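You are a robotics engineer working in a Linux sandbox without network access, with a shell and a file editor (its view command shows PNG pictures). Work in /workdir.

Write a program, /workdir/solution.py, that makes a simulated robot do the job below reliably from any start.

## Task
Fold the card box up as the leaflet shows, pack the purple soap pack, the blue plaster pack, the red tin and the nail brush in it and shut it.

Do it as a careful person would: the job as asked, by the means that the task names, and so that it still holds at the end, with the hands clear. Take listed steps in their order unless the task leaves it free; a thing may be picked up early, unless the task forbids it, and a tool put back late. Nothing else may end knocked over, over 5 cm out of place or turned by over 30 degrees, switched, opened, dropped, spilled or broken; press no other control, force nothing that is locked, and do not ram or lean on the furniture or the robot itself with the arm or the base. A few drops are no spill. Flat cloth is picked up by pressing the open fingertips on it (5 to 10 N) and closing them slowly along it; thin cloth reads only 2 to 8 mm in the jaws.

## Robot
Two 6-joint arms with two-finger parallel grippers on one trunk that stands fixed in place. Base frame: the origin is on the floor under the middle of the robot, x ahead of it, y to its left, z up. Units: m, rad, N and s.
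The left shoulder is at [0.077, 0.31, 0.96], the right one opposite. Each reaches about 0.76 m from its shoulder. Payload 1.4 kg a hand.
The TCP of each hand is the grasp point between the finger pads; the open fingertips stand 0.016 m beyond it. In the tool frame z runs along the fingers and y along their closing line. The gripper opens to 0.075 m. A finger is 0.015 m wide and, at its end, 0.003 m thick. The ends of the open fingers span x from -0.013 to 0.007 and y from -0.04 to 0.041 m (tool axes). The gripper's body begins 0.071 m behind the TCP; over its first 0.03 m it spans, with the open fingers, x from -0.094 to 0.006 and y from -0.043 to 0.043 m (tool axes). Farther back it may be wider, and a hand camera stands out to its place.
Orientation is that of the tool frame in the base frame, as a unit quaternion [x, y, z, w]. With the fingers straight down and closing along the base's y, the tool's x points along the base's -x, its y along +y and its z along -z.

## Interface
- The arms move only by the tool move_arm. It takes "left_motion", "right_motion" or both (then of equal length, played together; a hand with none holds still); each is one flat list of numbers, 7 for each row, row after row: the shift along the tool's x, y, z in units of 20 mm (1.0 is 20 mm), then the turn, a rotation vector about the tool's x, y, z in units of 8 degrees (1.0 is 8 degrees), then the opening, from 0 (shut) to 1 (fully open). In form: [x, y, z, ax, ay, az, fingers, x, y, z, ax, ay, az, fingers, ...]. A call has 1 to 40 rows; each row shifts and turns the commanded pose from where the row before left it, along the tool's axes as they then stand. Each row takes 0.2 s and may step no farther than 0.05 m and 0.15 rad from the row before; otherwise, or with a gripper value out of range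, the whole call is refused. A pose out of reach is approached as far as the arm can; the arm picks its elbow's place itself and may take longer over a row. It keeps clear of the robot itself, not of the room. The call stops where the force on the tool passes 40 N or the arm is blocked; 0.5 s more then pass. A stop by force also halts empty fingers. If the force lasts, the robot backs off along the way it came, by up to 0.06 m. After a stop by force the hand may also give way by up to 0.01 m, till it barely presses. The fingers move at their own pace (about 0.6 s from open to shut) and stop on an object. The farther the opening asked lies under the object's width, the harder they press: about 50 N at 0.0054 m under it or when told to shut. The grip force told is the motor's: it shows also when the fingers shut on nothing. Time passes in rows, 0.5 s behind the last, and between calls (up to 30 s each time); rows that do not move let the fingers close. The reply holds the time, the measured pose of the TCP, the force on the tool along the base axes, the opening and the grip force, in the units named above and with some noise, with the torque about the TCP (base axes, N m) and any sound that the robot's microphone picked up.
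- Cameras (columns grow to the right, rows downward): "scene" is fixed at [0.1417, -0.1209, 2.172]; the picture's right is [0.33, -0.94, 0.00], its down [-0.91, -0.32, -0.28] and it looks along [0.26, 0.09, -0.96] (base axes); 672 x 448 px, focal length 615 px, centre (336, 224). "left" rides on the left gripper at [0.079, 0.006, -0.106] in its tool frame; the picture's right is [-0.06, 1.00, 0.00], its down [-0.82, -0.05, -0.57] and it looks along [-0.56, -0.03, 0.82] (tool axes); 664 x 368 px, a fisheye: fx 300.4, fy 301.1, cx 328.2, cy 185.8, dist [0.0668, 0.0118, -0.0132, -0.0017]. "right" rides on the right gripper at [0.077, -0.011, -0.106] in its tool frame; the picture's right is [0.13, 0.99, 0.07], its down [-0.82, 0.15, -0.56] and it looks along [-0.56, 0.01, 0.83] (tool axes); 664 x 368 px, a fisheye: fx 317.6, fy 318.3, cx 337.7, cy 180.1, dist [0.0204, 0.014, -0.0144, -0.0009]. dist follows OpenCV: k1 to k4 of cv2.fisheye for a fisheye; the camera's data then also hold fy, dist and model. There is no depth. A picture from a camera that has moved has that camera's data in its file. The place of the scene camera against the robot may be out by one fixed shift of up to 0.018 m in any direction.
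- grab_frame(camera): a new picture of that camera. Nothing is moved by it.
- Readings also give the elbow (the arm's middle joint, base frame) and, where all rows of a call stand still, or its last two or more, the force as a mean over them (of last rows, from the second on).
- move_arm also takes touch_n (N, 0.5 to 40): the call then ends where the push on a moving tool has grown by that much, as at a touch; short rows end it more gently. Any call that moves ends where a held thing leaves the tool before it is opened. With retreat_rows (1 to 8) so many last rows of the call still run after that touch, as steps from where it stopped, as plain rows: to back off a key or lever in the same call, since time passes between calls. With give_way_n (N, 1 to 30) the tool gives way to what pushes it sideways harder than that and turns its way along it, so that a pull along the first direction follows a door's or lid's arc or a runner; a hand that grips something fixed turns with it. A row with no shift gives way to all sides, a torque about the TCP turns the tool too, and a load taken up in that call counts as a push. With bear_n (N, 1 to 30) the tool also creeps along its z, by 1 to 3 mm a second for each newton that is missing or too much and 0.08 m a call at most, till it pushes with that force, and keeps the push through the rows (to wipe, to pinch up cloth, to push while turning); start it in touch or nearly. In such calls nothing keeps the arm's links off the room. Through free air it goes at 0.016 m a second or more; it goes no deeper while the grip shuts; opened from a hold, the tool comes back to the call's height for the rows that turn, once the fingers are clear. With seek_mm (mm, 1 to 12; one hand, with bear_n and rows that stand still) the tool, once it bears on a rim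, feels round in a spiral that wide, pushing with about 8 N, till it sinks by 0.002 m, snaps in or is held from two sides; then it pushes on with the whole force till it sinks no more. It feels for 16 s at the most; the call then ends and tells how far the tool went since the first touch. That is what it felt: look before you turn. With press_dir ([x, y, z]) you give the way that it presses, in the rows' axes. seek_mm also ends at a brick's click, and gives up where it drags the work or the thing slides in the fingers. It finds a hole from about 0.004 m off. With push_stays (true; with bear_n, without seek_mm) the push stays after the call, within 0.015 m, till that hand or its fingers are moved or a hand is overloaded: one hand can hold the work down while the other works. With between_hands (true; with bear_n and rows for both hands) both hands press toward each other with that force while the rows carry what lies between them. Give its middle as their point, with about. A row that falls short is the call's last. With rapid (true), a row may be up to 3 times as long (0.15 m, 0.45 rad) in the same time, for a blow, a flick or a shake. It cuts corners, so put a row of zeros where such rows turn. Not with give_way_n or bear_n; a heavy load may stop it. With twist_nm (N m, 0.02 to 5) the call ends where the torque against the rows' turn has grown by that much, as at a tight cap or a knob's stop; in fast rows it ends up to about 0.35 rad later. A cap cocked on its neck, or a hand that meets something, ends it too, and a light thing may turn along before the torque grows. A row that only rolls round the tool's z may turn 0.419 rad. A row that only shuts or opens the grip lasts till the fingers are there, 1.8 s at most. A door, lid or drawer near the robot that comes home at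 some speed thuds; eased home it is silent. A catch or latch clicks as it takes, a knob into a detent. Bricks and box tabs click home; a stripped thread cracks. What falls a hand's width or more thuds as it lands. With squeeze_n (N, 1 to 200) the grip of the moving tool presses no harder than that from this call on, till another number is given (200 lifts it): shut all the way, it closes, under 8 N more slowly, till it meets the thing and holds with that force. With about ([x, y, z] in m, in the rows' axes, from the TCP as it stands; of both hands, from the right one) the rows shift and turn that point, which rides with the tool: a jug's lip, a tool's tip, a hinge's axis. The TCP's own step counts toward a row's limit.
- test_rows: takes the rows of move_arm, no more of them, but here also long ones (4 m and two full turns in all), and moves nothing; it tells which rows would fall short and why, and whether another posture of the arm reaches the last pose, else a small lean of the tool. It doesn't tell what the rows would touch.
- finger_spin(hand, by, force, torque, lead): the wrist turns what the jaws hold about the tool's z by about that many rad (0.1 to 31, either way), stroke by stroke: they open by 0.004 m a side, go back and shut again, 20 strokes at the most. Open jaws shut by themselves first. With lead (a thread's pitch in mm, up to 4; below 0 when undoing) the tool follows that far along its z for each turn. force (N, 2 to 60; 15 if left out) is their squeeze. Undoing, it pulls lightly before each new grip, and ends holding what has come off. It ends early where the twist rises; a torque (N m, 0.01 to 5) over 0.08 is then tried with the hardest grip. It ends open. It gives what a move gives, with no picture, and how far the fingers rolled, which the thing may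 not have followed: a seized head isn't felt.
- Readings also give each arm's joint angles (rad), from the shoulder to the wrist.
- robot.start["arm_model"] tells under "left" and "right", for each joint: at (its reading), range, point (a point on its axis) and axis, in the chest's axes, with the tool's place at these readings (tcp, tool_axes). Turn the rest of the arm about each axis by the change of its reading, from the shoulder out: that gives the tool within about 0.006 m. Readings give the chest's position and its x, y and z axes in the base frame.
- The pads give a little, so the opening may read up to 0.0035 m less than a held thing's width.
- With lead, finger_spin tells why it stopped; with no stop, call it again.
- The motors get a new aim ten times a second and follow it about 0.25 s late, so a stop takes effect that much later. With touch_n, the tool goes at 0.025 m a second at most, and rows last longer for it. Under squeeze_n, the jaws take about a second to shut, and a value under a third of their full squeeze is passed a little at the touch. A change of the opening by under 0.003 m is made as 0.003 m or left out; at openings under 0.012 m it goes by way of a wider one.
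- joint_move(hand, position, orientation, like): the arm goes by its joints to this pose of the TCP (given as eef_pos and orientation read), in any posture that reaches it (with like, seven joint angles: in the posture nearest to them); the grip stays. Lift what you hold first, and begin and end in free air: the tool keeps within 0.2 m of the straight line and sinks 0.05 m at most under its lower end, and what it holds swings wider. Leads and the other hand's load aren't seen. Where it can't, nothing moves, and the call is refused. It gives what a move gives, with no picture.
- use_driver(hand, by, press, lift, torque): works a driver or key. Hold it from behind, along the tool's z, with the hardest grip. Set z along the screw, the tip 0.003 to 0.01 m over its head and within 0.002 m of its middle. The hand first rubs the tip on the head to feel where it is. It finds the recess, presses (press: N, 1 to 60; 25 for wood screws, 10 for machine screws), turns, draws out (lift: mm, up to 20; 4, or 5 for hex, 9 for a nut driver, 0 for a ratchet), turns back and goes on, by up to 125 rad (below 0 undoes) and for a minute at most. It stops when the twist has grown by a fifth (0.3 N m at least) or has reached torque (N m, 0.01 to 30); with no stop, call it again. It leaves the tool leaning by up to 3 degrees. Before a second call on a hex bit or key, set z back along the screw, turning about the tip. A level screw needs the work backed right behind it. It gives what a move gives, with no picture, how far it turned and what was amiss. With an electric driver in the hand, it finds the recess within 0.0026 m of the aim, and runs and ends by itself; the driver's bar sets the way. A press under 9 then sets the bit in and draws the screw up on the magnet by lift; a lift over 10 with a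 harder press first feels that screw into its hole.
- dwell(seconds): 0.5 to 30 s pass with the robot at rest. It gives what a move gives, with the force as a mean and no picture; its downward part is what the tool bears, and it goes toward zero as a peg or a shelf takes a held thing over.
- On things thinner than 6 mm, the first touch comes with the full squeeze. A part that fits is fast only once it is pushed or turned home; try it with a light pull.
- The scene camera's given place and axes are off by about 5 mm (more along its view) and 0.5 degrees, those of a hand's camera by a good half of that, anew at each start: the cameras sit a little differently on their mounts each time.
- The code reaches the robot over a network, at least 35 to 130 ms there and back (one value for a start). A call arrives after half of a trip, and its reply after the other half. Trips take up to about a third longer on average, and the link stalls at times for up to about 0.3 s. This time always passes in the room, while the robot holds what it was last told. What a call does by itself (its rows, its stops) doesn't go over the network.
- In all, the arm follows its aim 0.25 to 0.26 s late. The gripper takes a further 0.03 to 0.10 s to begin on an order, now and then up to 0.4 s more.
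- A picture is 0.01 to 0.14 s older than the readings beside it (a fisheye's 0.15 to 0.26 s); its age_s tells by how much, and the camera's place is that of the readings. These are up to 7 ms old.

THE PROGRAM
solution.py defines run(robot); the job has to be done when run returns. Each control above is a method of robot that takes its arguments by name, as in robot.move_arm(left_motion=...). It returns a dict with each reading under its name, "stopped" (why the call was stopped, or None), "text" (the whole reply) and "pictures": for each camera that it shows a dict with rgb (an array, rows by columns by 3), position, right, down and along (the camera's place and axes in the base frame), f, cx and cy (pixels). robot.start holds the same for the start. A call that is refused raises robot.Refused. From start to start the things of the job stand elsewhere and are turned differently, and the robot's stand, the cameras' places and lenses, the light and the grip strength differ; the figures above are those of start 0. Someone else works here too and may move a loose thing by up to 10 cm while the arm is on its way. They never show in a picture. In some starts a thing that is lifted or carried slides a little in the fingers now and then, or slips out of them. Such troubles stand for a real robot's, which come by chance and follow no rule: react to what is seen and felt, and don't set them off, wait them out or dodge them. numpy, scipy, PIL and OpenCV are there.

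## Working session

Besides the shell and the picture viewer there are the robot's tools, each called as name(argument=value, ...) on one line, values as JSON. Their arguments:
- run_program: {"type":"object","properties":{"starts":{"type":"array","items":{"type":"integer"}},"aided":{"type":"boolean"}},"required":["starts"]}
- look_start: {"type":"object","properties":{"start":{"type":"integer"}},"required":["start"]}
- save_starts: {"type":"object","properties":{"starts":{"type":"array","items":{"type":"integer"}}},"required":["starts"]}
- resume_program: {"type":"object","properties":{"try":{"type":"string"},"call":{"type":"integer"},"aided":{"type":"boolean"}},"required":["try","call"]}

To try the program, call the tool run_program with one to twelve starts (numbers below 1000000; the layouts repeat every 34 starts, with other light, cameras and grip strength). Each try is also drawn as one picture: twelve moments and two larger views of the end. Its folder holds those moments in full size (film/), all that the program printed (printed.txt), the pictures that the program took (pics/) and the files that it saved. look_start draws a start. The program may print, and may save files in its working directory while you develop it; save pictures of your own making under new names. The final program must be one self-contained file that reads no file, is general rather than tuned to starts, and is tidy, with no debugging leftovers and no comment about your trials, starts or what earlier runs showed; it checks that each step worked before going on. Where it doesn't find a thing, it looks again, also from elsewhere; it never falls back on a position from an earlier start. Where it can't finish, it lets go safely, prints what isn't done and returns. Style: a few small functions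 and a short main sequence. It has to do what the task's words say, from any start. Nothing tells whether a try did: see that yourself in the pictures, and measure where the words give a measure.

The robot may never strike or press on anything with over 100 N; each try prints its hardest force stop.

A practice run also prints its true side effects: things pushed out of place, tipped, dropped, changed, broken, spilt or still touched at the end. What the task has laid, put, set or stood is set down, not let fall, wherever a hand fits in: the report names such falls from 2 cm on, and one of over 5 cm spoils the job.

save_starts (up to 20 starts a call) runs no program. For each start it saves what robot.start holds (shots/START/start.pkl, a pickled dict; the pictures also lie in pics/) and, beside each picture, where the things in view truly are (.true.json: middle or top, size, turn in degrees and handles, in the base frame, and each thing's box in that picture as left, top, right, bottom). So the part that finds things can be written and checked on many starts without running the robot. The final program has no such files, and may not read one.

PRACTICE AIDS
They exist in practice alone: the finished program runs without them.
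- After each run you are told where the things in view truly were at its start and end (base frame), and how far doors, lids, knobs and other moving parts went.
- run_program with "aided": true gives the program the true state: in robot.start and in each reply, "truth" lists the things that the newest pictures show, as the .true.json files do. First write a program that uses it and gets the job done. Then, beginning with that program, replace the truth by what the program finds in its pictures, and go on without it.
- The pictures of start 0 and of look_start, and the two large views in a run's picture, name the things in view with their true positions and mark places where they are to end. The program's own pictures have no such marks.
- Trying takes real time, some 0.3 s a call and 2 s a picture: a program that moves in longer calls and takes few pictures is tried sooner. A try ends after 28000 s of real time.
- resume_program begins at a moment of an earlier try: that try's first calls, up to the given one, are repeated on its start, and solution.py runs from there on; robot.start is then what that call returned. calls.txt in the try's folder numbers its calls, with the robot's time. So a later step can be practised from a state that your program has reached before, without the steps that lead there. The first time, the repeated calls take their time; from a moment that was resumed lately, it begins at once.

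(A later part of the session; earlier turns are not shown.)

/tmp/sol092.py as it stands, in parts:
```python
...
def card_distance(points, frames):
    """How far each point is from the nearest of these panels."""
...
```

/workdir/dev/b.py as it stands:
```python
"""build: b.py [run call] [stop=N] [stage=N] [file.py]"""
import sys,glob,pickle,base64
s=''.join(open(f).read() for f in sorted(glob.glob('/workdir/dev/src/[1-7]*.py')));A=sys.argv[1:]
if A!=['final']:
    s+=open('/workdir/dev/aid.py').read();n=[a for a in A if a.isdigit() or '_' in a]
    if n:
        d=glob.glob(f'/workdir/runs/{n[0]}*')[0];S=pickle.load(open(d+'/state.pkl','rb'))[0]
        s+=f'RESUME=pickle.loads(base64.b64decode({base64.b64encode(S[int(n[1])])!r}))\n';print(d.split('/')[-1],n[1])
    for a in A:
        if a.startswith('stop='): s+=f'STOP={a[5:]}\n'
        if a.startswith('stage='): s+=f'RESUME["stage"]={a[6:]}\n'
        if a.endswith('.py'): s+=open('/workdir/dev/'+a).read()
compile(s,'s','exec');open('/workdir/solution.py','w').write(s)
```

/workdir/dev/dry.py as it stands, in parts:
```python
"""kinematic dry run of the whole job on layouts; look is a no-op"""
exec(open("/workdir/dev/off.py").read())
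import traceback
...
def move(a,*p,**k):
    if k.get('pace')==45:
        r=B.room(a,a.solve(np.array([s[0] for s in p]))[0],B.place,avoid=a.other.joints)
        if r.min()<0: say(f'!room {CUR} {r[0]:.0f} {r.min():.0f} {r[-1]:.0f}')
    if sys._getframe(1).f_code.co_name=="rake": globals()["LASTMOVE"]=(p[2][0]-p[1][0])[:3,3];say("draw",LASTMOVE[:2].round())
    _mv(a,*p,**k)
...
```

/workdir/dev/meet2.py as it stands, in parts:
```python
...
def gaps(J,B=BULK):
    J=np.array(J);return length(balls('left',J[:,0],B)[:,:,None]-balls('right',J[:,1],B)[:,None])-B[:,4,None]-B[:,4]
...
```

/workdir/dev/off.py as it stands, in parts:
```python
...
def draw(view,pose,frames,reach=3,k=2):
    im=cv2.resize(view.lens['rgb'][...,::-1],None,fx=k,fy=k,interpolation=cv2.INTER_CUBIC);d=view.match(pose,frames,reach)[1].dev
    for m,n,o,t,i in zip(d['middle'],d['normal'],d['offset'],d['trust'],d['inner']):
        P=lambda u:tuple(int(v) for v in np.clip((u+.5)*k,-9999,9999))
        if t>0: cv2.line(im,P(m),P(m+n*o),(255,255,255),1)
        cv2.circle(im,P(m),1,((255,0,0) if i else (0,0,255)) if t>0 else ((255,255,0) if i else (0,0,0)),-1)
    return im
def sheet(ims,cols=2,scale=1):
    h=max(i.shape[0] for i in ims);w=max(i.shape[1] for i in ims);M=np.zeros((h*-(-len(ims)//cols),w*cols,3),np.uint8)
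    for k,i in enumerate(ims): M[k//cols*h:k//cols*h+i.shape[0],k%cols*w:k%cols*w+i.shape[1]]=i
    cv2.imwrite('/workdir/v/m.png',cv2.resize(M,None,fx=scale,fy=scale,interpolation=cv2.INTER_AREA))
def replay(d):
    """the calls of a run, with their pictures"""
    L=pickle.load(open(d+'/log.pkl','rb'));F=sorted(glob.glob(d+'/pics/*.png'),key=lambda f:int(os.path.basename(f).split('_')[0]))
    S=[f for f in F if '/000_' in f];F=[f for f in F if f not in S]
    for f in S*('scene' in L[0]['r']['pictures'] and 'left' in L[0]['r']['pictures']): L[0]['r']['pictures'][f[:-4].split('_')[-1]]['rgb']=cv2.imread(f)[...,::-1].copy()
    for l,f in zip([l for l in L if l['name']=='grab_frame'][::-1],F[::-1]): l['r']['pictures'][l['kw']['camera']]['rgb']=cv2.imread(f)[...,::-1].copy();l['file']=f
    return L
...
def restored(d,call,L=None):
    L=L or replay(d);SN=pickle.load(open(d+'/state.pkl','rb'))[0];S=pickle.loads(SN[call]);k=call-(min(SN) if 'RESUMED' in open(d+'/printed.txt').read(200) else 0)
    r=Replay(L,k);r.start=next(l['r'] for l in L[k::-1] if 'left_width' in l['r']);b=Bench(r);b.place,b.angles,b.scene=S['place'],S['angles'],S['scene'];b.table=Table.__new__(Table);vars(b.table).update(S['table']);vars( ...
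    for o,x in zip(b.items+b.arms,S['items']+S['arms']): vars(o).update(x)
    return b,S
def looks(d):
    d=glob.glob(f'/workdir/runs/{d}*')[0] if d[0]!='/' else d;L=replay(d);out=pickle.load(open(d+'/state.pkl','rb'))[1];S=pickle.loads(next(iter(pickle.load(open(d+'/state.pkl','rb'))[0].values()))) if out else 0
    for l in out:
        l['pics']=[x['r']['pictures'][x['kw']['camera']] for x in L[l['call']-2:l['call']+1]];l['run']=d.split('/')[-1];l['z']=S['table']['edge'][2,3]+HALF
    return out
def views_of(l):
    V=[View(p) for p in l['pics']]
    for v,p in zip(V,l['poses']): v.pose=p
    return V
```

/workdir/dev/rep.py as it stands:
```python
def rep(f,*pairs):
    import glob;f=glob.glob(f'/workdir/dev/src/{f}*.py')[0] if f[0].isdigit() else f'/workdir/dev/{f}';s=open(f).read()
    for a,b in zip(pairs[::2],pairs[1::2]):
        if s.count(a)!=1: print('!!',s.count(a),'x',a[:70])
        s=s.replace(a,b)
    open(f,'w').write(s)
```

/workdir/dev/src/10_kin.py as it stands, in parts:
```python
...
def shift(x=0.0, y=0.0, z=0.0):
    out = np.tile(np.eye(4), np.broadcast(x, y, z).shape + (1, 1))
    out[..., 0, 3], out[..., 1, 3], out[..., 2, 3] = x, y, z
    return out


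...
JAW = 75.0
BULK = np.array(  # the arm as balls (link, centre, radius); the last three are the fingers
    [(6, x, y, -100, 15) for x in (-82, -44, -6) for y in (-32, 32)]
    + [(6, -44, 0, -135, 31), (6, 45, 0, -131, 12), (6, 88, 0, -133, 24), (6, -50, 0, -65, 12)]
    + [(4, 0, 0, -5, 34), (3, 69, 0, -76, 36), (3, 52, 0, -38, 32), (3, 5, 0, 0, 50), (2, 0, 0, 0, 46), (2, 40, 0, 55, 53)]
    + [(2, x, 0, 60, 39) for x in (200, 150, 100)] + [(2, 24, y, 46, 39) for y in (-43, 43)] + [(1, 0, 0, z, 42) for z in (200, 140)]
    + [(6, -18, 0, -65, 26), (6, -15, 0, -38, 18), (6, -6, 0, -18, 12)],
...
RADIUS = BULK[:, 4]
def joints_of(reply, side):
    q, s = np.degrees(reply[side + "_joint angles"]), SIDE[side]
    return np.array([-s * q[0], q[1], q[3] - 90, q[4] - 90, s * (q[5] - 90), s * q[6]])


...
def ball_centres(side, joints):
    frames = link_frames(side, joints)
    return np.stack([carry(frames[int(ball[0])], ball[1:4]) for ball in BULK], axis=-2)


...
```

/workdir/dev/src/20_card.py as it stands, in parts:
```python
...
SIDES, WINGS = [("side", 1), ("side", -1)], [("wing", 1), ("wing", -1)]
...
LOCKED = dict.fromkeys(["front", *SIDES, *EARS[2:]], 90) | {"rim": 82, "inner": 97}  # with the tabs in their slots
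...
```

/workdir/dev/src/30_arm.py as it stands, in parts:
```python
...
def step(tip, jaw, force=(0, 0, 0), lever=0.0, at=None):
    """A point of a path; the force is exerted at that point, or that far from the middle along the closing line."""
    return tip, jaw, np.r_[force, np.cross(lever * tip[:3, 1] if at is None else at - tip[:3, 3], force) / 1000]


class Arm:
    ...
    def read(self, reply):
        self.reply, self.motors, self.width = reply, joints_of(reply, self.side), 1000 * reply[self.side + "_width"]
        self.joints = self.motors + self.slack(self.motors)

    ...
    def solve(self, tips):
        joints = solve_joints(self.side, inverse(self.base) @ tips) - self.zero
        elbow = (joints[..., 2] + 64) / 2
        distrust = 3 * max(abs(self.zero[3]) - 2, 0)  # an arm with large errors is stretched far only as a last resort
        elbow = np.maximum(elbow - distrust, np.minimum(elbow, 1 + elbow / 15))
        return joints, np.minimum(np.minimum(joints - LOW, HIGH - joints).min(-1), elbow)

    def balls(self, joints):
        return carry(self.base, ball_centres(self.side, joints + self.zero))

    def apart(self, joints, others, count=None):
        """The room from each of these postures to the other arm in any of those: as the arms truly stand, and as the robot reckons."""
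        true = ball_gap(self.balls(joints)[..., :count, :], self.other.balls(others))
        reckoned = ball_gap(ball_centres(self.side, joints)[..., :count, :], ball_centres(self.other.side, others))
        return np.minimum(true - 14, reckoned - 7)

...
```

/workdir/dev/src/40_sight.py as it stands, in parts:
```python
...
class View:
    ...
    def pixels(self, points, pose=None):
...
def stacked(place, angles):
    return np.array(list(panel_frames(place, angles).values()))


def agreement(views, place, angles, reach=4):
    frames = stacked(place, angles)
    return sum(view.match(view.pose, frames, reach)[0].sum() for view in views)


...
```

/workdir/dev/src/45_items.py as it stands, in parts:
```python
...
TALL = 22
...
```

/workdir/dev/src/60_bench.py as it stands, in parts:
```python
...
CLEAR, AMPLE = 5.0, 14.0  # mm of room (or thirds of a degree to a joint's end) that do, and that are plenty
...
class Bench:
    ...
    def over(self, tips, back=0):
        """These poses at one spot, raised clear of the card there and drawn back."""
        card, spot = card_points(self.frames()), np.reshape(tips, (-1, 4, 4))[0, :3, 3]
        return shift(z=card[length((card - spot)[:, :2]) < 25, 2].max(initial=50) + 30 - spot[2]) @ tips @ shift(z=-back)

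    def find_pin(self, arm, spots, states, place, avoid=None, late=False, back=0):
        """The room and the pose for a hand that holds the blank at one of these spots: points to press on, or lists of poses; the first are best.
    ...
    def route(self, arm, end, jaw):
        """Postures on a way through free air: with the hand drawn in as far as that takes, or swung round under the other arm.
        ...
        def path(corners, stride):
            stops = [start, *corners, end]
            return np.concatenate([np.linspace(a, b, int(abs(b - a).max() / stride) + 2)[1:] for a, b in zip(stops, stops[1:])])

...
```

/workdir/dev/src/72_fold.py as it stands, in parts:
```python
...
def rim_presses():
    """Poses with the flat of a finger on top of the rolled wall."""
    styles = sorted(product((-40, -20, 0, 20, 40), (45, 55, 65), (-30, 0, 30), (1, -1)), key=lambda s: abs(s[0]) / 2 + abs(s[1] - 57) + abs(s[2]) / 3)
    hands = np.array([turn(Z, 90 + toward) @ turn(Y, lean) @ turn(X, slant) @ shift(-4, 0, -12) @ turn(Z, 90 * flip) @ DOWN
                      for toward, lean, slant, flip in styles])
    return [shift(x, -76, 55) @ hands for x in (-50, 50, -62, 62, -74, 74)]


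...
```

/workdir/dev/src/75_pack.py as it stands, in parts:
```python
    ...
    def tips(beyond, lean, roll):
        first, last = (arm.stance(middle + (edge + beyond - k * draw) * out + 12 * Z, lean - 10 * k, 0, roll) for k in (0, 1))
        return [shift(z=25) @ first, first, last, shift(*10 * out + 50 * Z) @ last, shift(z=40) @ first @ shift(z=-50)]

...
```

```bash
cd /workdir/dev && cat > /tmp/m438.py <<'E'
exec(open('/workdir/dev/off.py').read())
d='/workdir/runs/111_start438';L=replay(d)
b,S=restored(d,494,L);l,r=b.arms
print('zero',l.zero,r.zero)
for k in range(527,537):
    x=L[k]
    if 'left_width' not in x['r']: continue
    jl,jr=joints_of(x['r'],'left'),joints_of(x['r'],'right')
    A,B=l.balls(jl),r.balls(jr);G=cdist(A,B)-RADIUS-RADIUS[:,None];i,j=np.unravel_index(G.argmin(),G.shape)
    A,B=ball_centres('left',jl),ball_centres('right',jr);H=cdist(A,B)-RADIUS-RADIUS[:,None];i2,j2=np.unravel_index(H.argmin(),H.shape)
    print(k,x['name'],[ (a,len(v)//7) for a,v in x['kw'].items() if 'motion' in a],jl,jr,'true',round(G.min()),BULK[i],BULK[j],'reck',round(H.min()),BULK[i2],BULK[j2])
print(L[533]['r']['text'][:600])
E
./py /tmp/m438.py
```

```text
zero [-1.2 -0.  -0.4  2.   1.4  0.6] [-1.1  0.3 -0.1 -1.6  1.4  2.3]
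527 move_arm [('right_motion', 12)] [-35.2  42.8  19.3 -96.3 -27.   -7. ] [ 28.1  33.2  26.3 -74.1 -11.9 -35.3] true 45 [   6.  -82.  -32. -100.   15.] [   6.  -44.   32. -100.   15.] reck 52 [   6.  -82.  -32. -100.   15.] [   6.  -44.   32. -100.   15.]
528 dwell [] [-35.2  42.8  19.3 -96.3 -27.   -7. ] [ 28.1  33.2  26.3 -74.2 -11.9 -35.3] true 45 [   6.  -82.  -32. -100.   15.] [   6.  -44.   32. -100.   15.] reck 52 [   6.  -82.  -32. -100.   15.] [   6.  -44.   32. -100.   15.]
529 move_arm [('left_motion', 11)] [-34.7  33.1  16.7 -84.3 -27.4  -7. ] [ 28.1  33.2  26.3 -74.2 -11.9 -35.2] true 25 [   6.  -82.  -32. -100.   15.] [  3.  69.   0. -76.  36.] reck 29 [   6.  -82.  -32. -100.   15.] [  3.  69.   0. -76.  36.]
530 move_arm [('left_motion', 18)] [-28.6  45.3 -14.4 -65.4 -44.1  35.6] [ 28.1  33.1  26.3 -74.2 -11.9 -35.2] true 16 [  6. -15.   0. -38.  18.] [  3.  69.   0. -76.  36.] reck 6 [  6.  -6.   0. -18.  12.] [  3.  69.   0. -76.  36.]
531 move_arm [('left_motion', 5)] [-28.6  45.3 -14.4 -65.3 -44.2  36. ] [ 28.1  33.1  26.3 -74.2 -11.9 -35.2] true 15 [  6. -15.   0. -38.  18.] [  3.  69.   0. -76.  36.] reck 6 [  6.  -6.   0. -18.  12.] [  3.  69.   0. -76.  36.]
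532 move_arm [('left_motion', 1)] [-28.6  45.4 -14.4 -65.3 -44.6  36. ] [ 28.1  33.1  26.3 -74.2 -11.9 -35.2] true 15 [  6. -15.   0. -38.  18.] [  3.  69.   0. -76.  36.] reck 5 [  6.  -6.   0. -18.  12.] [  3.  69.   0. -76.  36.]
533 move_arm [('left_motion', 11)] [-23.8  35.9 -16.3 -50.8 -46.   28.3] [ 27.9  33.1  26.6 -75.6 -11.4 -34.9] true 43 [  6.  -6.   0. -18.  12.] [  3.  69.   0. -76.  36.] reck 45 [  6.  -6.   0. -18.  12.] [  3.  69.   0. -76.  36.]
534 move_arm [('right_motion', 7)] [-23.8  35.9 -16.3 -50.6 -46.1  28.2] [ 27.7  33.   26.5 -75.6 -11.3 -34.9] true 43 [  6.  -6.   0. -18.  12.] [  3.  69.   0. -76.  36.] reck 45 [  6.  -6.   0. -18.  12.] [  3.  69.   0. -76.  36.]
535 move_arm [('right_motion', 10)] [-23.8  35.9 -16.3 -50.6 -46.1  28.2] [ 29.8  19.   25.8 -60.3 -12.3 -36.7] true 58 [  6.  -6.   0. -18.  12.] [  3.  69.   0. -76.  36.] reck 51 [  6.  -6.   0. -18.  12.] [  3.  69.   0. -76.  36.]
536 move_arm [('left_motion', 25)] [ 39.6   0.5   3.2 -11.3 -22.5 -81.7] [ 29.8  19.   25.8 -60.1 -12.3 -36.7] true 405 [  2.  24. -43.  46.  39.] [ 2. 24. 43. 46. 39.] reck 410 [  2.  24. -43.  46.  39.] [ 2. 24. 43. 46. 39.]
time_s: 1226.7
left_eef_pos: [0.4477, -0.0173, 0.9786]
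left_orientation: [0.07, 0.89, -0.447, 0.057]
left_wrist_force: [-0.9, -0.1, -1.6]
left_moment: [0.01, -0.01, 0.04]
left_width: 0.0751
left_grasp_force: 0.1
left_joint angles: [0.415, 0.627, 0.0, 1.286, 0.684, 0.768, 0.494]
left_elbow: [0.2201, 0.2299, 1.1739]
right_eef_pos: [0.392, -0.1336, 0.7572]
right_orientation: [0.074, 0.983, -0.012, 0.169]
right_wrist_force: [-0.5, -0.2, 10.6]
right_moment: [-0.1, 0.04, 0.01]
right_width: 0.0088
right_grasp_force: 26.4
right_joint angles: [0.487, 0.578, 0.0, 2.035, 0.251, 1.77, 0.609]
right_elbow: 
```

```bash
cd /workdir/dev && ls ../runs | tail -42 | tr '\n' ' '; ls ../runs/105_start251 | head; ls /tmp/*.py | tr '\n' ' '; grep -l "251" /tmp/*.py; cat > /tmp/cs2.py <<'E'
exec(open('/workdir/dev/off.py').read())
for d in ('112_start434','110_start442','095_start102'):
    l=looks(d)[-1];V=views_of(l);a=l['a1']
    parts=[*WINGS,'flap'];t=a|dict.fromkeys(parts,90)
    for n,g in product(parts,(-30,0)): print(d,n,g,np.array([agreement([v],l['p1'],t|{n:g})-agreement([v],l['p1'],t) for v in V]))
E
./py /tmp/cs2.py
```

```text
099_start134 099_start135 100_start208 100_start220 100_start222 100_start226 100_start231 100_start232 104_start239 104_start240 104_start241 104_start243 104_start244 104_start245 105_start246 105_start247 105_start249 105_start250 105_start251 105_start253 106_start251 107_start408 107_start418 107_start421 107_start422 107_start425 107_start427 108_start408 109_start408 110_start428 110_start429 110_start431 110_start432 110_start433 110_start442 111_start434 111_start437 111_start438 111_start439 111_start476 111_start501 112_start434 calls.txt
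film
film.png
pics
printed.txt
solution.py
/tmp/a.py /tmp/c.py /tmp/cal.py /tmp/ck.py /tmp/col.py /tmp/col2.py /tmp/col3.py /tmp/cs.py /tmp/d.py /tmp/d5.py /tmp/dbg26.py /tmp/ed.py /tmp/f1.py /tmp/fi.py /tmp/fi2.py /tmp/fi3.py /tmp/g.py /tmp/ib.py /tmp/ib0.py /tmp/ib1.py /tmp/m438.py /tmp/p.py /tmp/ring.py /tmp/s119.py /tmp/s129.py /tmp/s434.py /tmp/samp.py /tmp/sl.py /tmp/sol092.py /tmp/sol_dev.py /tmp/sp.py /tmp/sv.py /tmp/t.py /tmp/tc.py /tmp/v.py /tmp/w.py /tmp/w2.py /tmp/v.py
112_start434 ('wing', 1) -30 [-52.2 -31.2  -5.4]
112_start434 ('wing', 1) 0 [-60.9 -32.7  -8.8]
112_start434 ('wing', -1) -30 [-15.1 -52.6   0.3]
112_start434 ('wing', -1) 0 [-46.4 -55.9  -3.7]
112_start434 flap -30 [17.2 -0.3 11.2]
112_start434 flap 0 [-0.2 -0.3 -4.8]
110_start442 ('wing', 1) -30 [ -9.3 -19.1   0. ]
110_start442 ('wing', 1) 0 [ -7.8 -44.6   0. ]
110_start442 ('wing', -1) -30 [-40.8   0.  -46.5]
110_start442 ('wing', -1) 0 [-37.8   0.  -48.3]
110_start442 flap -30 [  0.1 -80.9   0.9]
110_start442 flap 0 [ -8.8 -82.6  -1.1]
095_start102 ('wing', 1) -30 [-18.1 -17.9   0.9]
095_start102 ('wing', 1) 0 [-11.1 -43.2   0.9]
095_start102 ('wing', -1) -30 [-65.7  -8.9 -44.9]
095_start102 ('wing', -1) 0 [-62.3  -9.6 -44.7]
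095_start102 flap -30 [-11.1 -70.  -41.6]
095_start102 flap 0 [ -9.6 -71.8 -42. ]
```

```bash
cd /workdir/dev; cat /tmp/v.py | head -30; cat > /tmp/cs2.py <<'E'
exec(open('/workdir/dev/off.py').read())
l=looks('112_start434')[-1];V=views_of(l);a=l['a1']
parts=[*WINGS,'flap'];t=a|dict.fromkeys(parts,90)
ims=[]
for st in (t,t|{'flap':-30}):
    for v in (V[0],V[2]):
        im=draw(v,v.pose,stacked(l['p1'],st),4,3);c=(v.pixels(l['p1'][:3,3])*3).astype(int);ims.append(im[max(c[1]-200,0):c[1]+200,max(c[0]-250,0):c[0]+250])
sheet(ims,4,0.8)
E
./py /tmp/cs2.py
```

```text
exec(open('/workdir/dev/off.py').read())
F=sorted(glob.glob('/workdir/runs/105_start251/pics/*scene.png'),key=lambda f:int(os.path.basename(f).split('_')[0]))
ims=[]
for f in F[-48:]:
    im=cv2.resize(cv2.imread(f)[130:310,190:430],None,fx=1,fy=1);cv2.putText(im,os.path.basename(f)[:3],(5,175),0,.5,(255,255,255),1);ims.append(im)
sheet(ims,8,0.95)
```

View /workdir/v/m.png

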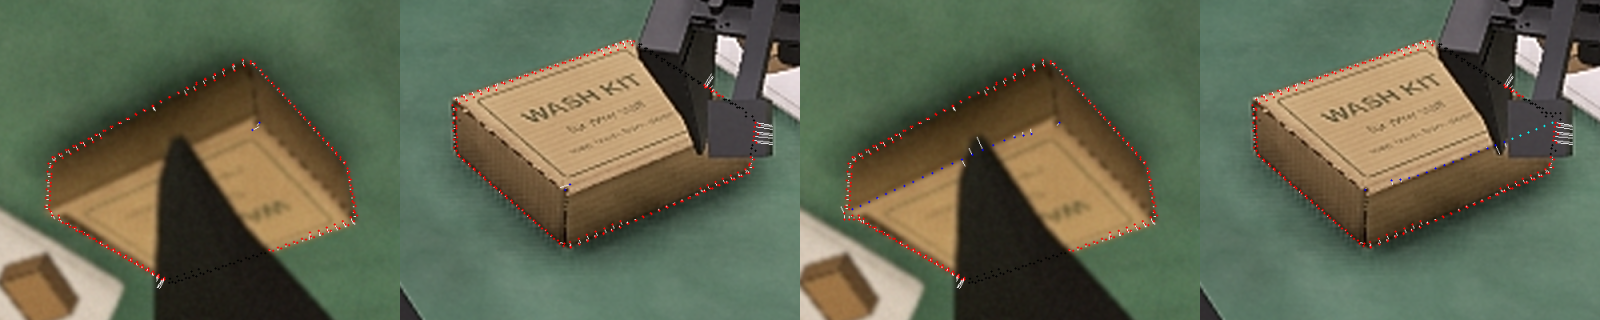

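```bash
cd /workdir/dev && cat > /tmp/ed.py <<'E'
import sys; sys.path.insert(0,'/workdir/dev')
from rep import rep
rep('78','''    if max(tucked, *faults, key=partial(agreement, bench.views, bench.place)) is not tucked:
''','''    fit = partial(agreement, bench.views, bench.place)
    if max(map(fit, faults)) > fit(tucked) + 32:
''')
rep('60','''            room = np.min([self.room(arm, joints, self.place, avoid=other), *card_distance(tips, frames).T, *tips[..., 2].T - TALL], axis=0)
            return max(min(25, room[0], room[-1]) - room.min(), 0), corners
''','''            apart = arm.apart(joints, other)
            room = np.min([self.room(arm, joints, self.place), apart, *card_distance(tips, frames).T, *tips[..., 2].T - TALL], axis=0)
            return max(0, *(min(enough, gaps[0], gaps[-1]) - gaps.min() for enough, gaps in ((25, room), (AMPLE, apart)))), corners
''',
'''                arm.move(step(arm.pose, min(arm.jaw, arm.width)), step(arm.pose, min(arm.width + 20, JAW)), pace=8)
                arm.move(*(step(shift(z=20) @ arm.target @ shift(z=-back), JAW) for back in (10, 65)), pace=12, squeeze_n=200)
''','''                wide = min(arm.width + max(4 * arm.apart(arm.joints, arm.other.joints), 8), JAW)
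                arm.move(step(arm.pose, min(arm.jaw, arm.width)), step(arm.pose, min(arm.width + 20, wide)), pace=8)
                arm.move(*(step(shift(z=20) @ arm.target @ shift(z=-back), wide) for back in (10, 65)), pace=12, squeeze_n=200)
''')
E
./py /tmp/ed.py; grep -n "check_packed\|check_shut" dry.py | cut -c1-200; cat dd.sh; cat > /tmp/t1.py <<'E'
exec(open('/workdir/dev/off.py').read())
d='/workdir/runs/111_start438';L=replay(d)
b,S=restored(d,494,L);l,r=b.arms
for k in (527,529,531):
    for a in b.arms: a.read(L[k]['r'])
    print(k,l.apart(l.joints,r.joints),r.apart(r.joints,l.joints))
for a in b.arms: a.read(L[529]['r']);a.goal=a.joints
b.angles|=LOCKED
sc,pin=b.find_pin(l,rim_presses(),[{}],b.place,r.joints,back=50);print(sc,pin[:3,3])
J=b.route(l,l.solve(b.place@b.over(pin,50))[0],2);print(l.apart(J,r.joints),b.room(l,J,b.place))
E
./py /tmp/t1.py
```

```text
41:def check_packed(b,it): it.packed=True
#!/bin/bash
# dd.sh layouts...: dry runs on both CPUs
cd /workdir/dev; printf '%s\n' "$@" | xargs -P2 -n2 ./py dry.py 2>&1 | sort -n | sed -E ':a;s/ ([sa]+) ([sa])( |$)/ \1\2\3/;ta' | cut -c1-260
527 31.23873364537718 31.23873364537718
529 10.229781068211068 10.229781068211068
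531 0.6916989982518658 0.6916989982518658
6.704459778496322 [ 74.  -88.6  53.6]
[12.9 18.1 25.8 19.8 17.  17.5 21.  20.7 16.4 13.6 11.7 11.3 10.6  5.2  2.2  4.9] [57.1 61.  67.5 74.9 81.3 84.1 88.1 93.  96.  94.4 93.6 93.8 94.8 79.5 64.2 48.9]
```

```bash
cd /workdir/dev && sed -i '41a check_shut=lambda b:0' dry.py && timeout 400 ./dd.sh 0 26 30 32; ./py b.py final && head -22 ../solution.py && wc -l ../solution.py && awk 'length>160' ../solution.py | wc -l; grep -n "truth\|pickle\|open(" ../solution.py; rm -rf old/src11; cp -r src old/src11
```

```text
0 26s ssssasss
26 94s asassss
30 55s assssss
32 55s aasssss !room twist w+ -6 -6 51 sa
import re
from collections import namedtuple
from contextlib import contextmanager, suppress
from functools import partial
from itertools import product

import cv2
import numpy as np
from scipy.ndimage import binary_fill_holes, gaussian_filter
from scipy.optimize import least_squares
from scipy.spatial.distance import cdist
from scipy.spatial.transform import Rotation


class Trouble(Exception):
    """A step went wrong."""


# ---------------------------------------------------------------- poses (mm, degrees; single or stacked)

X, Y, Z = np.eye(3)
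DOWN = np.diag([-1.0, 1.0, -1.0, 1.0])
1993 ../solution.py
0
```

run_program(starts=[440,441,443,444,445,446])

```text
start 440: the program ran to its end; ended at 1997 s after 869 calls; force stops 0; side effects: none; picture: runs/113_start440/film.png
truly, at the start (base frame, m): card box middle [0.508, -0.152, 0.741], turned 15.0 degrees; purple soap pack middle [0.424, 0.215, 0.75], turned -29.0 degrees; card box inside top [0.507, -0.151, 0.743], turned 15.0 degrees; blue plaster pack middle [0.439, -0.42, 0.749], turned -70.0 degrees; red tin middle [0.657, 0.275, 0.749], turned -130.0 degrees; nail brush middle [0.316, -0.46, 0.752], turned -139.0 degrees; card box left front ear middle [0.417, -0.287, 0.741], turned to -0.0 degrees (shut 90.0, open 0.0); card box left side middle [0.389, -0.183, 0.741], turned to 0.0 degrees (shut 90.0, open 0.0); card box left back ear middle [0.363, -0.08, 0.741], turned to 0.0 degrees (shut 90.0, open 0.0); card box front wall middle [0.535, -0.256, 0.741], turned to -0.0 degrees (shut 90.0, open 0.0); card box lid flap middle [0.43, 0.145, 0.741], turned to 0.0 degrees (shut 90.0, open 0.0); card box wall top middle [0.542, -0.284, 0.741], turned to -0.0 degrees (shut 90.0, open 0.0); card box inner wall middle [0.549, -0.312, 0.741], turned to -0.0 degrees (shut 90.0, open 0.0); card box back wall middle [0.481, -0.048, 0.741], turned to -0.0 degrees (shut 90.0, open 0.0); card box left lid wing middle [0.346, 0.025, 0.741], turned to 0.0 degrees (shut 90.0, open 0.0); card box lid middle [0.455, 0.05, 0.741], turned to 0.0 degrees (shut 90.0, open 0.0)
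truly, at the end (base frame, m): card box inside top [0.454, -0.062, 0.743], turned 1.0 degrees; card box wall top middle [0.454, -0.142, 0.793], turned to 79.6 degrees (shut 90.0, open 0.0); card box front wall middle [0.455, -0.146, 0.767], turned to 89.5 degrees (shut 90.0, open 0.0); card box inner wall middle [0.454, -0.139, 0.769], turned to 99.5 degrees (shut 90.0, open 0.0)
truly, parts that move: card box left front ear turns from 90 (shut) to 0 (open) degrees: -0 at the start, -28 to 144.3 on the way, 89.6 at the end; card box left side turns from 90 (shut) to 0 (open) degrees: 0 at the start, 0 to 146.8 on the way, 90.7 at the end; card box left back ear turns from 90 (shut) to 0 (open) degrees: 0 at the start, -27.9 to 152.5 on the way, 89.5 at the end; card box front wall turns from 90 (shut) to 0 (open) degrees: -0 at the start, -0 to 90 on the way, 89.5 at the end; card box lid flap turns from 90 (shut) to 0 (open) degrees: 0 at the start, 0 to 107.3 on the way, 85 at the end; card box wall top turns from 90 (shut) to 0 (open) degrees: -0 at the start, -0 to 94.6 on the way, 79.6 at the end; card box inner wall turns from 90 (shut) to 0 (open) degrees: -0 at the start, -0 to 109.7 on the way, 99.5 at the end; card box back wall turns from 90 (shut) to 0 (open) degrees: -0 at the start, -1.8 to 90.6 on the way, 87.7 at the end

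start 441: the program ran to its end; ended at 2089 s after 899 calls; force stops 0; side effects: none; picture: runs/113_start441/film.png
truly, at the start (base frame, m): card box middle [0.468, 0.006, 0.75], turned 26.0 degrees; purple soap pack middle [0.697, -0.201, 0.761], turned 135.0 degrees; card box inside top [0.467, 0.007, 0.752], turned 26.0 degrees; blue plaster pack middle [0.568, 0.433, 0.759], turned -9.0 degrees; red tin middle [0.418, -0.249, 0.758], turned -165.0 degrees; nail brush middle [0.302, 0.358, 0.761], turned -132.0 degrees; card box left lid wing middle [0.274, 0.148, 0.75], turned to 0.0 degrees (shut 90.0, open 0.0); card box lid middle [0.376, 0.194, 0.75], turned to 0.0 degrees (shut 90.0, open 0.0); card box lid flap middle [0.333, 0.282, 0.75], turned to 0.0 degrees (shut 90.0, open 0.0); card box left back ear middle [0.311, 0.048, 0.75], turned to 0.0 degrees (shut 90.0, open 0.0); card box back wall middle [0.421, 0.102, 0.75], turned to -0.0 degrees (shut 90.0, open 0.0); card box right lid wing middle [0.475, 0.246, 0.75], turned to 0.0 degrees (shut 90.0, open 0.0); card box left side middle [0.358, -0.048, 0.75], turned to 0.0 degrees (shut 90.0, open 0.0); card box right back ear middle [0.531, 0.155, 0.75], turned to 0.0 degrees (shut 90.0, open 0.0); card box left front ear middle [0.405, -0.144, 0.75], turned to -0.0 degrees (shut 90.0, open 0.0); card box right side middle [0.578, 0.059, 0.75], turned to 0.0 degrees (shut 90.0, open 0.0)
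truly, at the end (base frame, m): card box inside top [0.442, -0.082, 0.752], turned 0.0 degrees; card box wall top middle [0.441, -0.162, 0.802], turned to 81.8 degrees (shut 90.0, open 0.0); card box front wall middle [0.441, -0.166, 0.776], turned to 89.5 degrees (shut 90.0, open 0.0); card box inner wall middle [0.441, -0.159, 0.777], turned to 97.3 degrees (shut 90.0, open 0.0); card box lid flap middle [0.441, -0.154, 0.774], turned to 85.1 degrees (shut 90.0, open 0.0)
truly, parts that move: card box left lid wing turns from 90 (shut) to 0 (open) degrees: 0 at the start, 0 to 172 on the way, 103.1 at the end; card box lid turns from 90 (shut) to 0 (open) degrees: 0 at the start, -1.3 to 94.7 on the way, 94.7 at the end; card box lid flap turns from 90 (shut) to 0 (open) degrees: 0 at the start, 0 to 107.1 on the way, 85.1 at the end; card box left back ear turns from 90 (shut) to 0 (open) degrees: 0 at the start, -27.9 to 153.8 on the way, 89.5 at the end; card box back wall turns from 90 (shut) to 0 (open) degrees: -0 at the start, -1.6 to 90.6 on the way, 87.7 at the end; card box right lid wing turns from 90 (shut) to 0 (open) degrees: 0 at the start, 0 to 172 on the way, 103.4 at the end; card box left side turns from 90 (shut) to 0 (open) degrees: 0 at the start, 0 to 146.6 on the way, 91 at the end; card box right back ear turns from 90 (shut) to 0 (open) degrees: 0 at the start, -5.6 to 158.3 on the way, 93.5 at the end
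pack the nail brush: the nail brush is not in the hand

start 443: the program ran to its end; ended at 2053 s after 889 calls; force stops 0; side effects: none; picture: runs/113_start443/film.png
truly, at the start (base frame, m): card box middle [0.466, -0.126, 0.743], turned 11.0 degrees; purple soap pack middle [0.633, 0.099, 0.752], turned 18.0 degrees; card box inside top [0.466, -0.124, 0.744], turned 11.0 degrees; blue plaster pack middle [0.376, -0.557, 0.751], turned -114.0 degrees; red tin middle [0.706, 0.274, 0.751], turned -13.0 degrees; nail brush middle [0.372, -0.458, 0.752], turned -156.0 degrees; card box left front ear middle [0.368, -0.255, 0.743], turned to -0.0 degrees (shut 90.0, open 0.0); card box left side middle [0.347, -0.15, 0.743], turned to 0.0 degrees (shut 90.0, open 0.0); card box front wall middle [0.487, -0.231, 0.743], turned to -0.0 degrees (shut 90.0, open 0.0); card box wall top middle [0.493, -0.259, 0.743], turned to -0.0 degrees (shut 90.0, open 0.0); card box inner wall middle [0.499, -0.287, 0.743], turned to -0.0 degrees (shut 90.0, open 0.0); card box left back ear middle [0.326, -0.045, 0.743], turned to 0.0 degrees (shut 90.0, open 0.0); card box back wall middle [0.445, -0.021, 0.743], turned to -0.0 degrees (shut 90.0, open 0.0); card box right front ear middle [0.607, -0.207, 0.743], turned to -0.0 degrees (shut 90.0, open 0.0); card box right side middle [0.586, -0.102, 0.743], turned to 0.0 degrees (shut 90.0, open 0.0); card box lid flap middle [0.406, 0.175, 0.743], turned to 0.0 degrees (shut 90.0, open 0.0)
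truly, at the end (base frame, m): card box wall top middle [0.442, -0.143, 0.794], turned to 80.4 degrees (shut 90.0, open 0.0); card box front wall middle [0.442, -0.146, 0.768], turned to 89.5 degrees (shut 90.0, open 0.0); card box inner wall middle [0.442, -0.139, 0.77], turned to 98.7 degrees (shut 90.0, open 0.0)
truly, parts that move: card box left front ear turns from 90 (shut) to 0 (open) degrees: -0 at the start, -10 to 140.9 on the way, 89.6 at the end; card box left side turns from 90 (shut) to 0 (open) degrees: 0 at the start, 0 to 140.9 on the way, 91 at the end; card box front wall turns from 90 (shut) to 0 (open) degrees: -0 at the start, -0 to 90 on the way, 89.5 at the end; card box wall top turns from 90 (shut) to 0 (open) degrees: -0 at the start, -0 to 90.7 on the way, 80.4 at the end; card box inner wall turns from 90 (shut) to 0 (open) degrees: -0 at the start, -0 to 108.9 on the way, 98.7 at the end; card box left back ear turns from 90 (shut) to 0 (open) degrees: 0 at the start, -10.3 to 156.4 on the way, 89.5 at the end; card box back wall turns from 90 (shut) to 0 (open) degrees: -0 at the start, -1.7 to 90.6 on the way, 87.7 at the end; card box right front ear turns from 90 (shut) to 0 (open) degrees: -0 at the start, -4.4 to 144.8 on the way, 89.6 at the end
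pack the nail brush: the nail brush is not in the hand

start 444: the program ran to its end; ended at 1868 s after 790 calls; force stops 0; side effects: none; picture: runs/113_start444/film.png
truly, at the start (base frame, m): card box middle [0.353, -0.051, 0.744], turned -2.0 degrees; purple soap pack middle [0.386, 0.379, 0.753], turned 88.0 degrees; card box inside top [0.353, -0.049, 0.745], turned -2.0 degrees; blue plaster pack middle [0.477, -0.371, 0.752], turned -101.0 degrees; red tin middle [0.262, -0.422, 0.752], turned -72.0 degrees; nail brush middle [0.521, 0.413, 0.753], turned -154.0 degrees; card box lid middle [0.362, 0.158, 0.744], turned to 0.0 degrees (shut 90.0, open 0.0); card box back wall middle [0.357, 0.056, 0.744], turned to -0.0 degrees (shut 90.0, open 0.0); card box left lid wing middle [0.25, 0.166, 0.744], turned to 0.0 degrees (shut 90.0, open 0.0); card box left back ear middle [0.235, 0.061, 0.744], turned to 0.0 degrees (shut 90.0, open 0.0); card box front wall middle [0.348, -0.158, 0.744], turned to -0.0 degrees (shut 90.0, open 0.0); card box lid flap middle [0.366, 0.256, 0.744], turned to 0.0 degrees (shut 90.0, open 0.0); card box wall top middle [0.347, -0.187, 0.744], turned to -0.0 degrees (shut 90.0, open 0.0); card box left front ear middle [0.226, -0.153, 0.744], turned to -0.0 degrees (shut 90.0, open 0.0); card box right lid wing middle [0.473, 0.157, 0.744], turned to 0.0 degrees (shut 90.0, open 0.0); card box inner wall middle [0.345, -0.215, 0.744], turned to -0.0 degrees (shut 90.0, open 0.0)
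truly, at the end (base frame, m): card box wall top middle [0.45, -0.141, 0.795], turned to 80.8 degrees (shut 90.0, open 0.0); card box front wall middle [0.449, -0.144, 0.769], turned to 89.5 degrees (shut 90.0, open 0.0); card box inner wall middle [0.45, -0.137, 0.771], turned to 98.3 degrees (shut 90.0, open 0.0)
truly, parts that move: card box lid turns from 90 (shut) to 0 (open) degrees: 0 at the start, -2.1 to 94.7 on the way, 94.7 at the end; card box back wall turns from 90 (shut) to 0 (open) degrees: -0 at the start, -1.8 to 90.5 on the way, 87.7 at the end; card box left lid wing turns from 90 (shut) to 0 (open) degrees: 0 at the start, 0 to 160.2 on the way, 96 at the end; card box left back ear turns from 90 (shut) to 0 (open) degrees: 0 at the start, -22.3 to 151.5 on the way, 89.5 at the end; card box front wall turns from 90 (shut) to 0 (open) degrees: -0 at the start, -0.1 to 89.9 on the way, 89.5 at the end; card box lid flap turns from 90 (shut) to 0 (open) degrees: 0 at the start, 0 to 105.9 on the way, 85.1 at the end; card box wall top turns from 90 (shut) to 0 (open) degrees: -0 at the start, -0 to 95.3 on the way, 80.8 at the end; card box left front ear turns from 90 (shut) to 0 (open) degrees: -0 at the start, -21.9 to 145.7 on the way, 89.6 at the end

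start 445: the program ran to its end; ended at 2236 s after 942 calls; force stops 0; side effects: none; picture: runs/113_start445/film.png
truly, at the start (base frame, m): card box middle [0.517, -0.183, 0.748], turned 19.0 degrees; purple soap pack middle [0.429, -0.479, 0.757], turned 138.0 degrees; card box inside top [0.516, -0.181, 0.749], turned 19.0 degrees; blue plaster pack middle [0.651, 0.197, 0.757], turned 67.0 degrees; red tin middle [0.579, -0.468, 0.757], turned 16.0 degrees; nail brush middle [0.408, 0.197, 0.757], turned -131.0 degrees; card box left lid wing middle [0.342, -0.019, 0.748], turned to 0.0 degrees (shut 90.0, open 0.0); card box left side middle [0.401, -0.223, 0.748], turned to 0.0 degrees (shut 90.0, open 0.0); card box left back ear middle [0.366, -0.122, 0.748], turned to 0.0 degrees (shut 90.0, open 0.0); card box left front ear middle [0.436, -0.324, 0.748], turned to -0.0 degrees (shut 90.0, open 0.0); card box lid flap middle [0.417, 0.107, 0.748], turned to 0.0 degrees (shut 90.0, open 0.0); card box lid middle [0.448, 0.015, 0.748], turned to 0.0 degrees (shut 90.0, open 0.0); card box back wall middle [0.482, -0.082, 0.748], turned to -0.0 degrees (shut 90.0, open 0.0); card box front wall middle [0.552, -0.284, 0.748], turned to -0.0 degrees (shut 90.0, open 0.0); card box wall top middle [0.561, -0.312, 0.748], turned to -0.0 degrees (shut 90.0, open 0.0); card box inner wall middle [0.57, -0.339, 0.748], turned to -0.0 degrees (shut 90.0, open 0.0)
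truly, at the end (base frame, m): card box middle [0.45, -0.056, 0.748], turned -6.0 degrees; card box wall top middle [0.441, -0.134, 0.799], turned to 81.2 degrees (shut 90.0, open 0.0); card box front wall middle [0.441, -0.138, 0.773], turned to 89.5 degrees (shut 90.0, open 0.0); card box inner wall middle [0.442, -0.131, 0.775], turned to 97.9 degrees (shut 90.0, open 0.0)
truly, parts that move: card box left lid wing turns from 90 (shut) to 0 (open) degrees: 0 at the start, 0 to 161.4 on the way, 96.8 at the end; card box left side turns from 90 (shut) to 0 (open) degrees: 0 at the start, 0 to 144.2 on the way, 91.2 at the end; card box left back ear turns from 90 (shut) to 0 (open) degrees: 0 at the start, -22.6 to 152.4 on the way, 89.5 at the end; card box left front ear turns from 90 (shut) to 0 (open) degrees: -0 at the start, -22.6 to 145.1 on the way, 89.6 at the end; card box lid flap turns from 90 (shut) to 0 (open) degrees: 0 at the start, 0 to 106.6 on the way, 85 at the end; card box lid turns from 90 (shut) to 0 (open) degrees: 0 at the start, -1.1 to 94.7 on the way, 94.7 at the end; card box back wall turns from 90 (shut) to 0 (open) degrees: -0 at the start, -1.7 to 90.5 on the way, 87.7 at the end; card box front wall turns from 90 (shut) to 0 (open) degrees: -0 at the start, -0 to 90 on the way, 89.5 at the end
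fold ('side', -1): the plaster pack is not in the hand
pack the soap pack: the soap pack is not in the hand
pack the plaster pack: the plaster pack isn't where it was

start 446: the program ran to its end; ended at 2062 s after 885 calls; force stops 0; side effects: none; picture: runs/113_start446/film.png
truly, at the start (base frame, m): card box middle [0.398, -0.034, 0.735], turned 19.0 degrees; purple soap pack middle [0.394, 0.331, 0.743], turned 96.0 degrees; card box inside top [0.398, -0.032, 0.736], turned 19.0 degrees; blue plaster pack middle [0.492, -0.51, 0.743], turned 177.0 degrees; red tin middle [0.263, -0.288, 0.743], turned -118.0 degrees; nail brush middle [0.545, 0.278, 0.745], turned 91.0 degrees; card box lid middle [0.33, 0.164, 0.735], turned to 0.0 degrees (shut 90.0, open 0.0); card box back wall middle [0.363, 0.068, 0.735], turned to -0.0 degrees (shut 90.0, open 0.0); card box left front ear middle [0.318, -0.175, 0.735], turned to -0.0 degrees (shut 90.0, open 0.0); card box left lid wing middle [0.223, 0.131, 0.735], turned to 0.0 degrees (shut 90.0, open 0.0); card box inner wall middle [0.452, -0.189, 0.735], turned to -0.0 degrees (shut 90.0, open 0.0); card box left back ear middle [0.248, 0.028, 0.735], turned to 0.0 degrees (shut 90.0, open 0.0); card box wall top middle [0.443, -0.162, 0.735], turned to -0.0 degrees (shut 90.0, open 0.0); card box front wall middle [0.433, -0.135, 0.735], turned to -0.0 degrees (shut 90.0, open 0.0); card box lid flap middle [0.298, 0.256, 0.735], turned to 0.0 degrees (shut 90.0, open 0.0); card box right lid wing middle [0.434, 0.204, 0.735], turned to 0.0 degrees (shut 90.0, open 0.0)
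truly, at the end (base frame, m): card box inside top [0.397, -0.062, 0.736], turned 2.0 degrees; card box wall top middle [0.4, -0.142, 0.786], turned to 79.1 degrees (shut 90.0, open 0.0); card box front wall middle [0.4, -0.145, 0.76], turned to 89.6 degrees (shut 90.0, open 0.0); card box inner wall middle [0.4, -0.138, 0.762], turned to 99.9 degrees (shut 90.0, open 0.0)
truly, parts that move: card box lid turns from 90 (shut) to 0 (open) degrees: 0 at the start, -1 to 94.7 on the way, 94.7 at the end; card box back wall turns from 90 (shut) to 0 (open) degrees: -0 at the start, -1.6 to 90.5 on the way, 87.7 at the end; card box left front ear turns from 90 (shut) to 0 (open) degrees: -0 at the start, -27.9 to 140.7 on the way, 89.6 at the end; card box left lid wing turns from 90 (shut) to 0 (open) degrees: 0 at the start, 0 to 172 on the way, 103.2 at the end; card box inner wall turns from 90 (shut) to 0 (open) degrees: -0 at the start, -0 to 109.9 on the way, 99.9 at the end; card box left back ear turns from 90 (shut) to 0 (open) degrees: 0 at the start, -27.9 to 148.3 on the way, 90 at the end; card box wall top turns from 90 (shut) to 0 (open) degrees: -0 at the start, -0 to 91.3 on the way, 79.1 at the end; card box front wall turns from 90 (shut) to 0 (open) degrees: -0 at the start, -0 to 90 on the way, 89.6 at the end
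pack the tin: the tin is not in the hand
```

```bash
cd /workdir/dev && ./py fin.py 113; grep -il "leant\|thud" ../runs/113*/calls.txt ../runs/113*/printed.txt; head -3 ../runs/113_start441/calls.txt | cut -c1-200
```

```text
1 4.0 s move_arm
2 8.0 s move_arm
3 8.8 s joint_move
```

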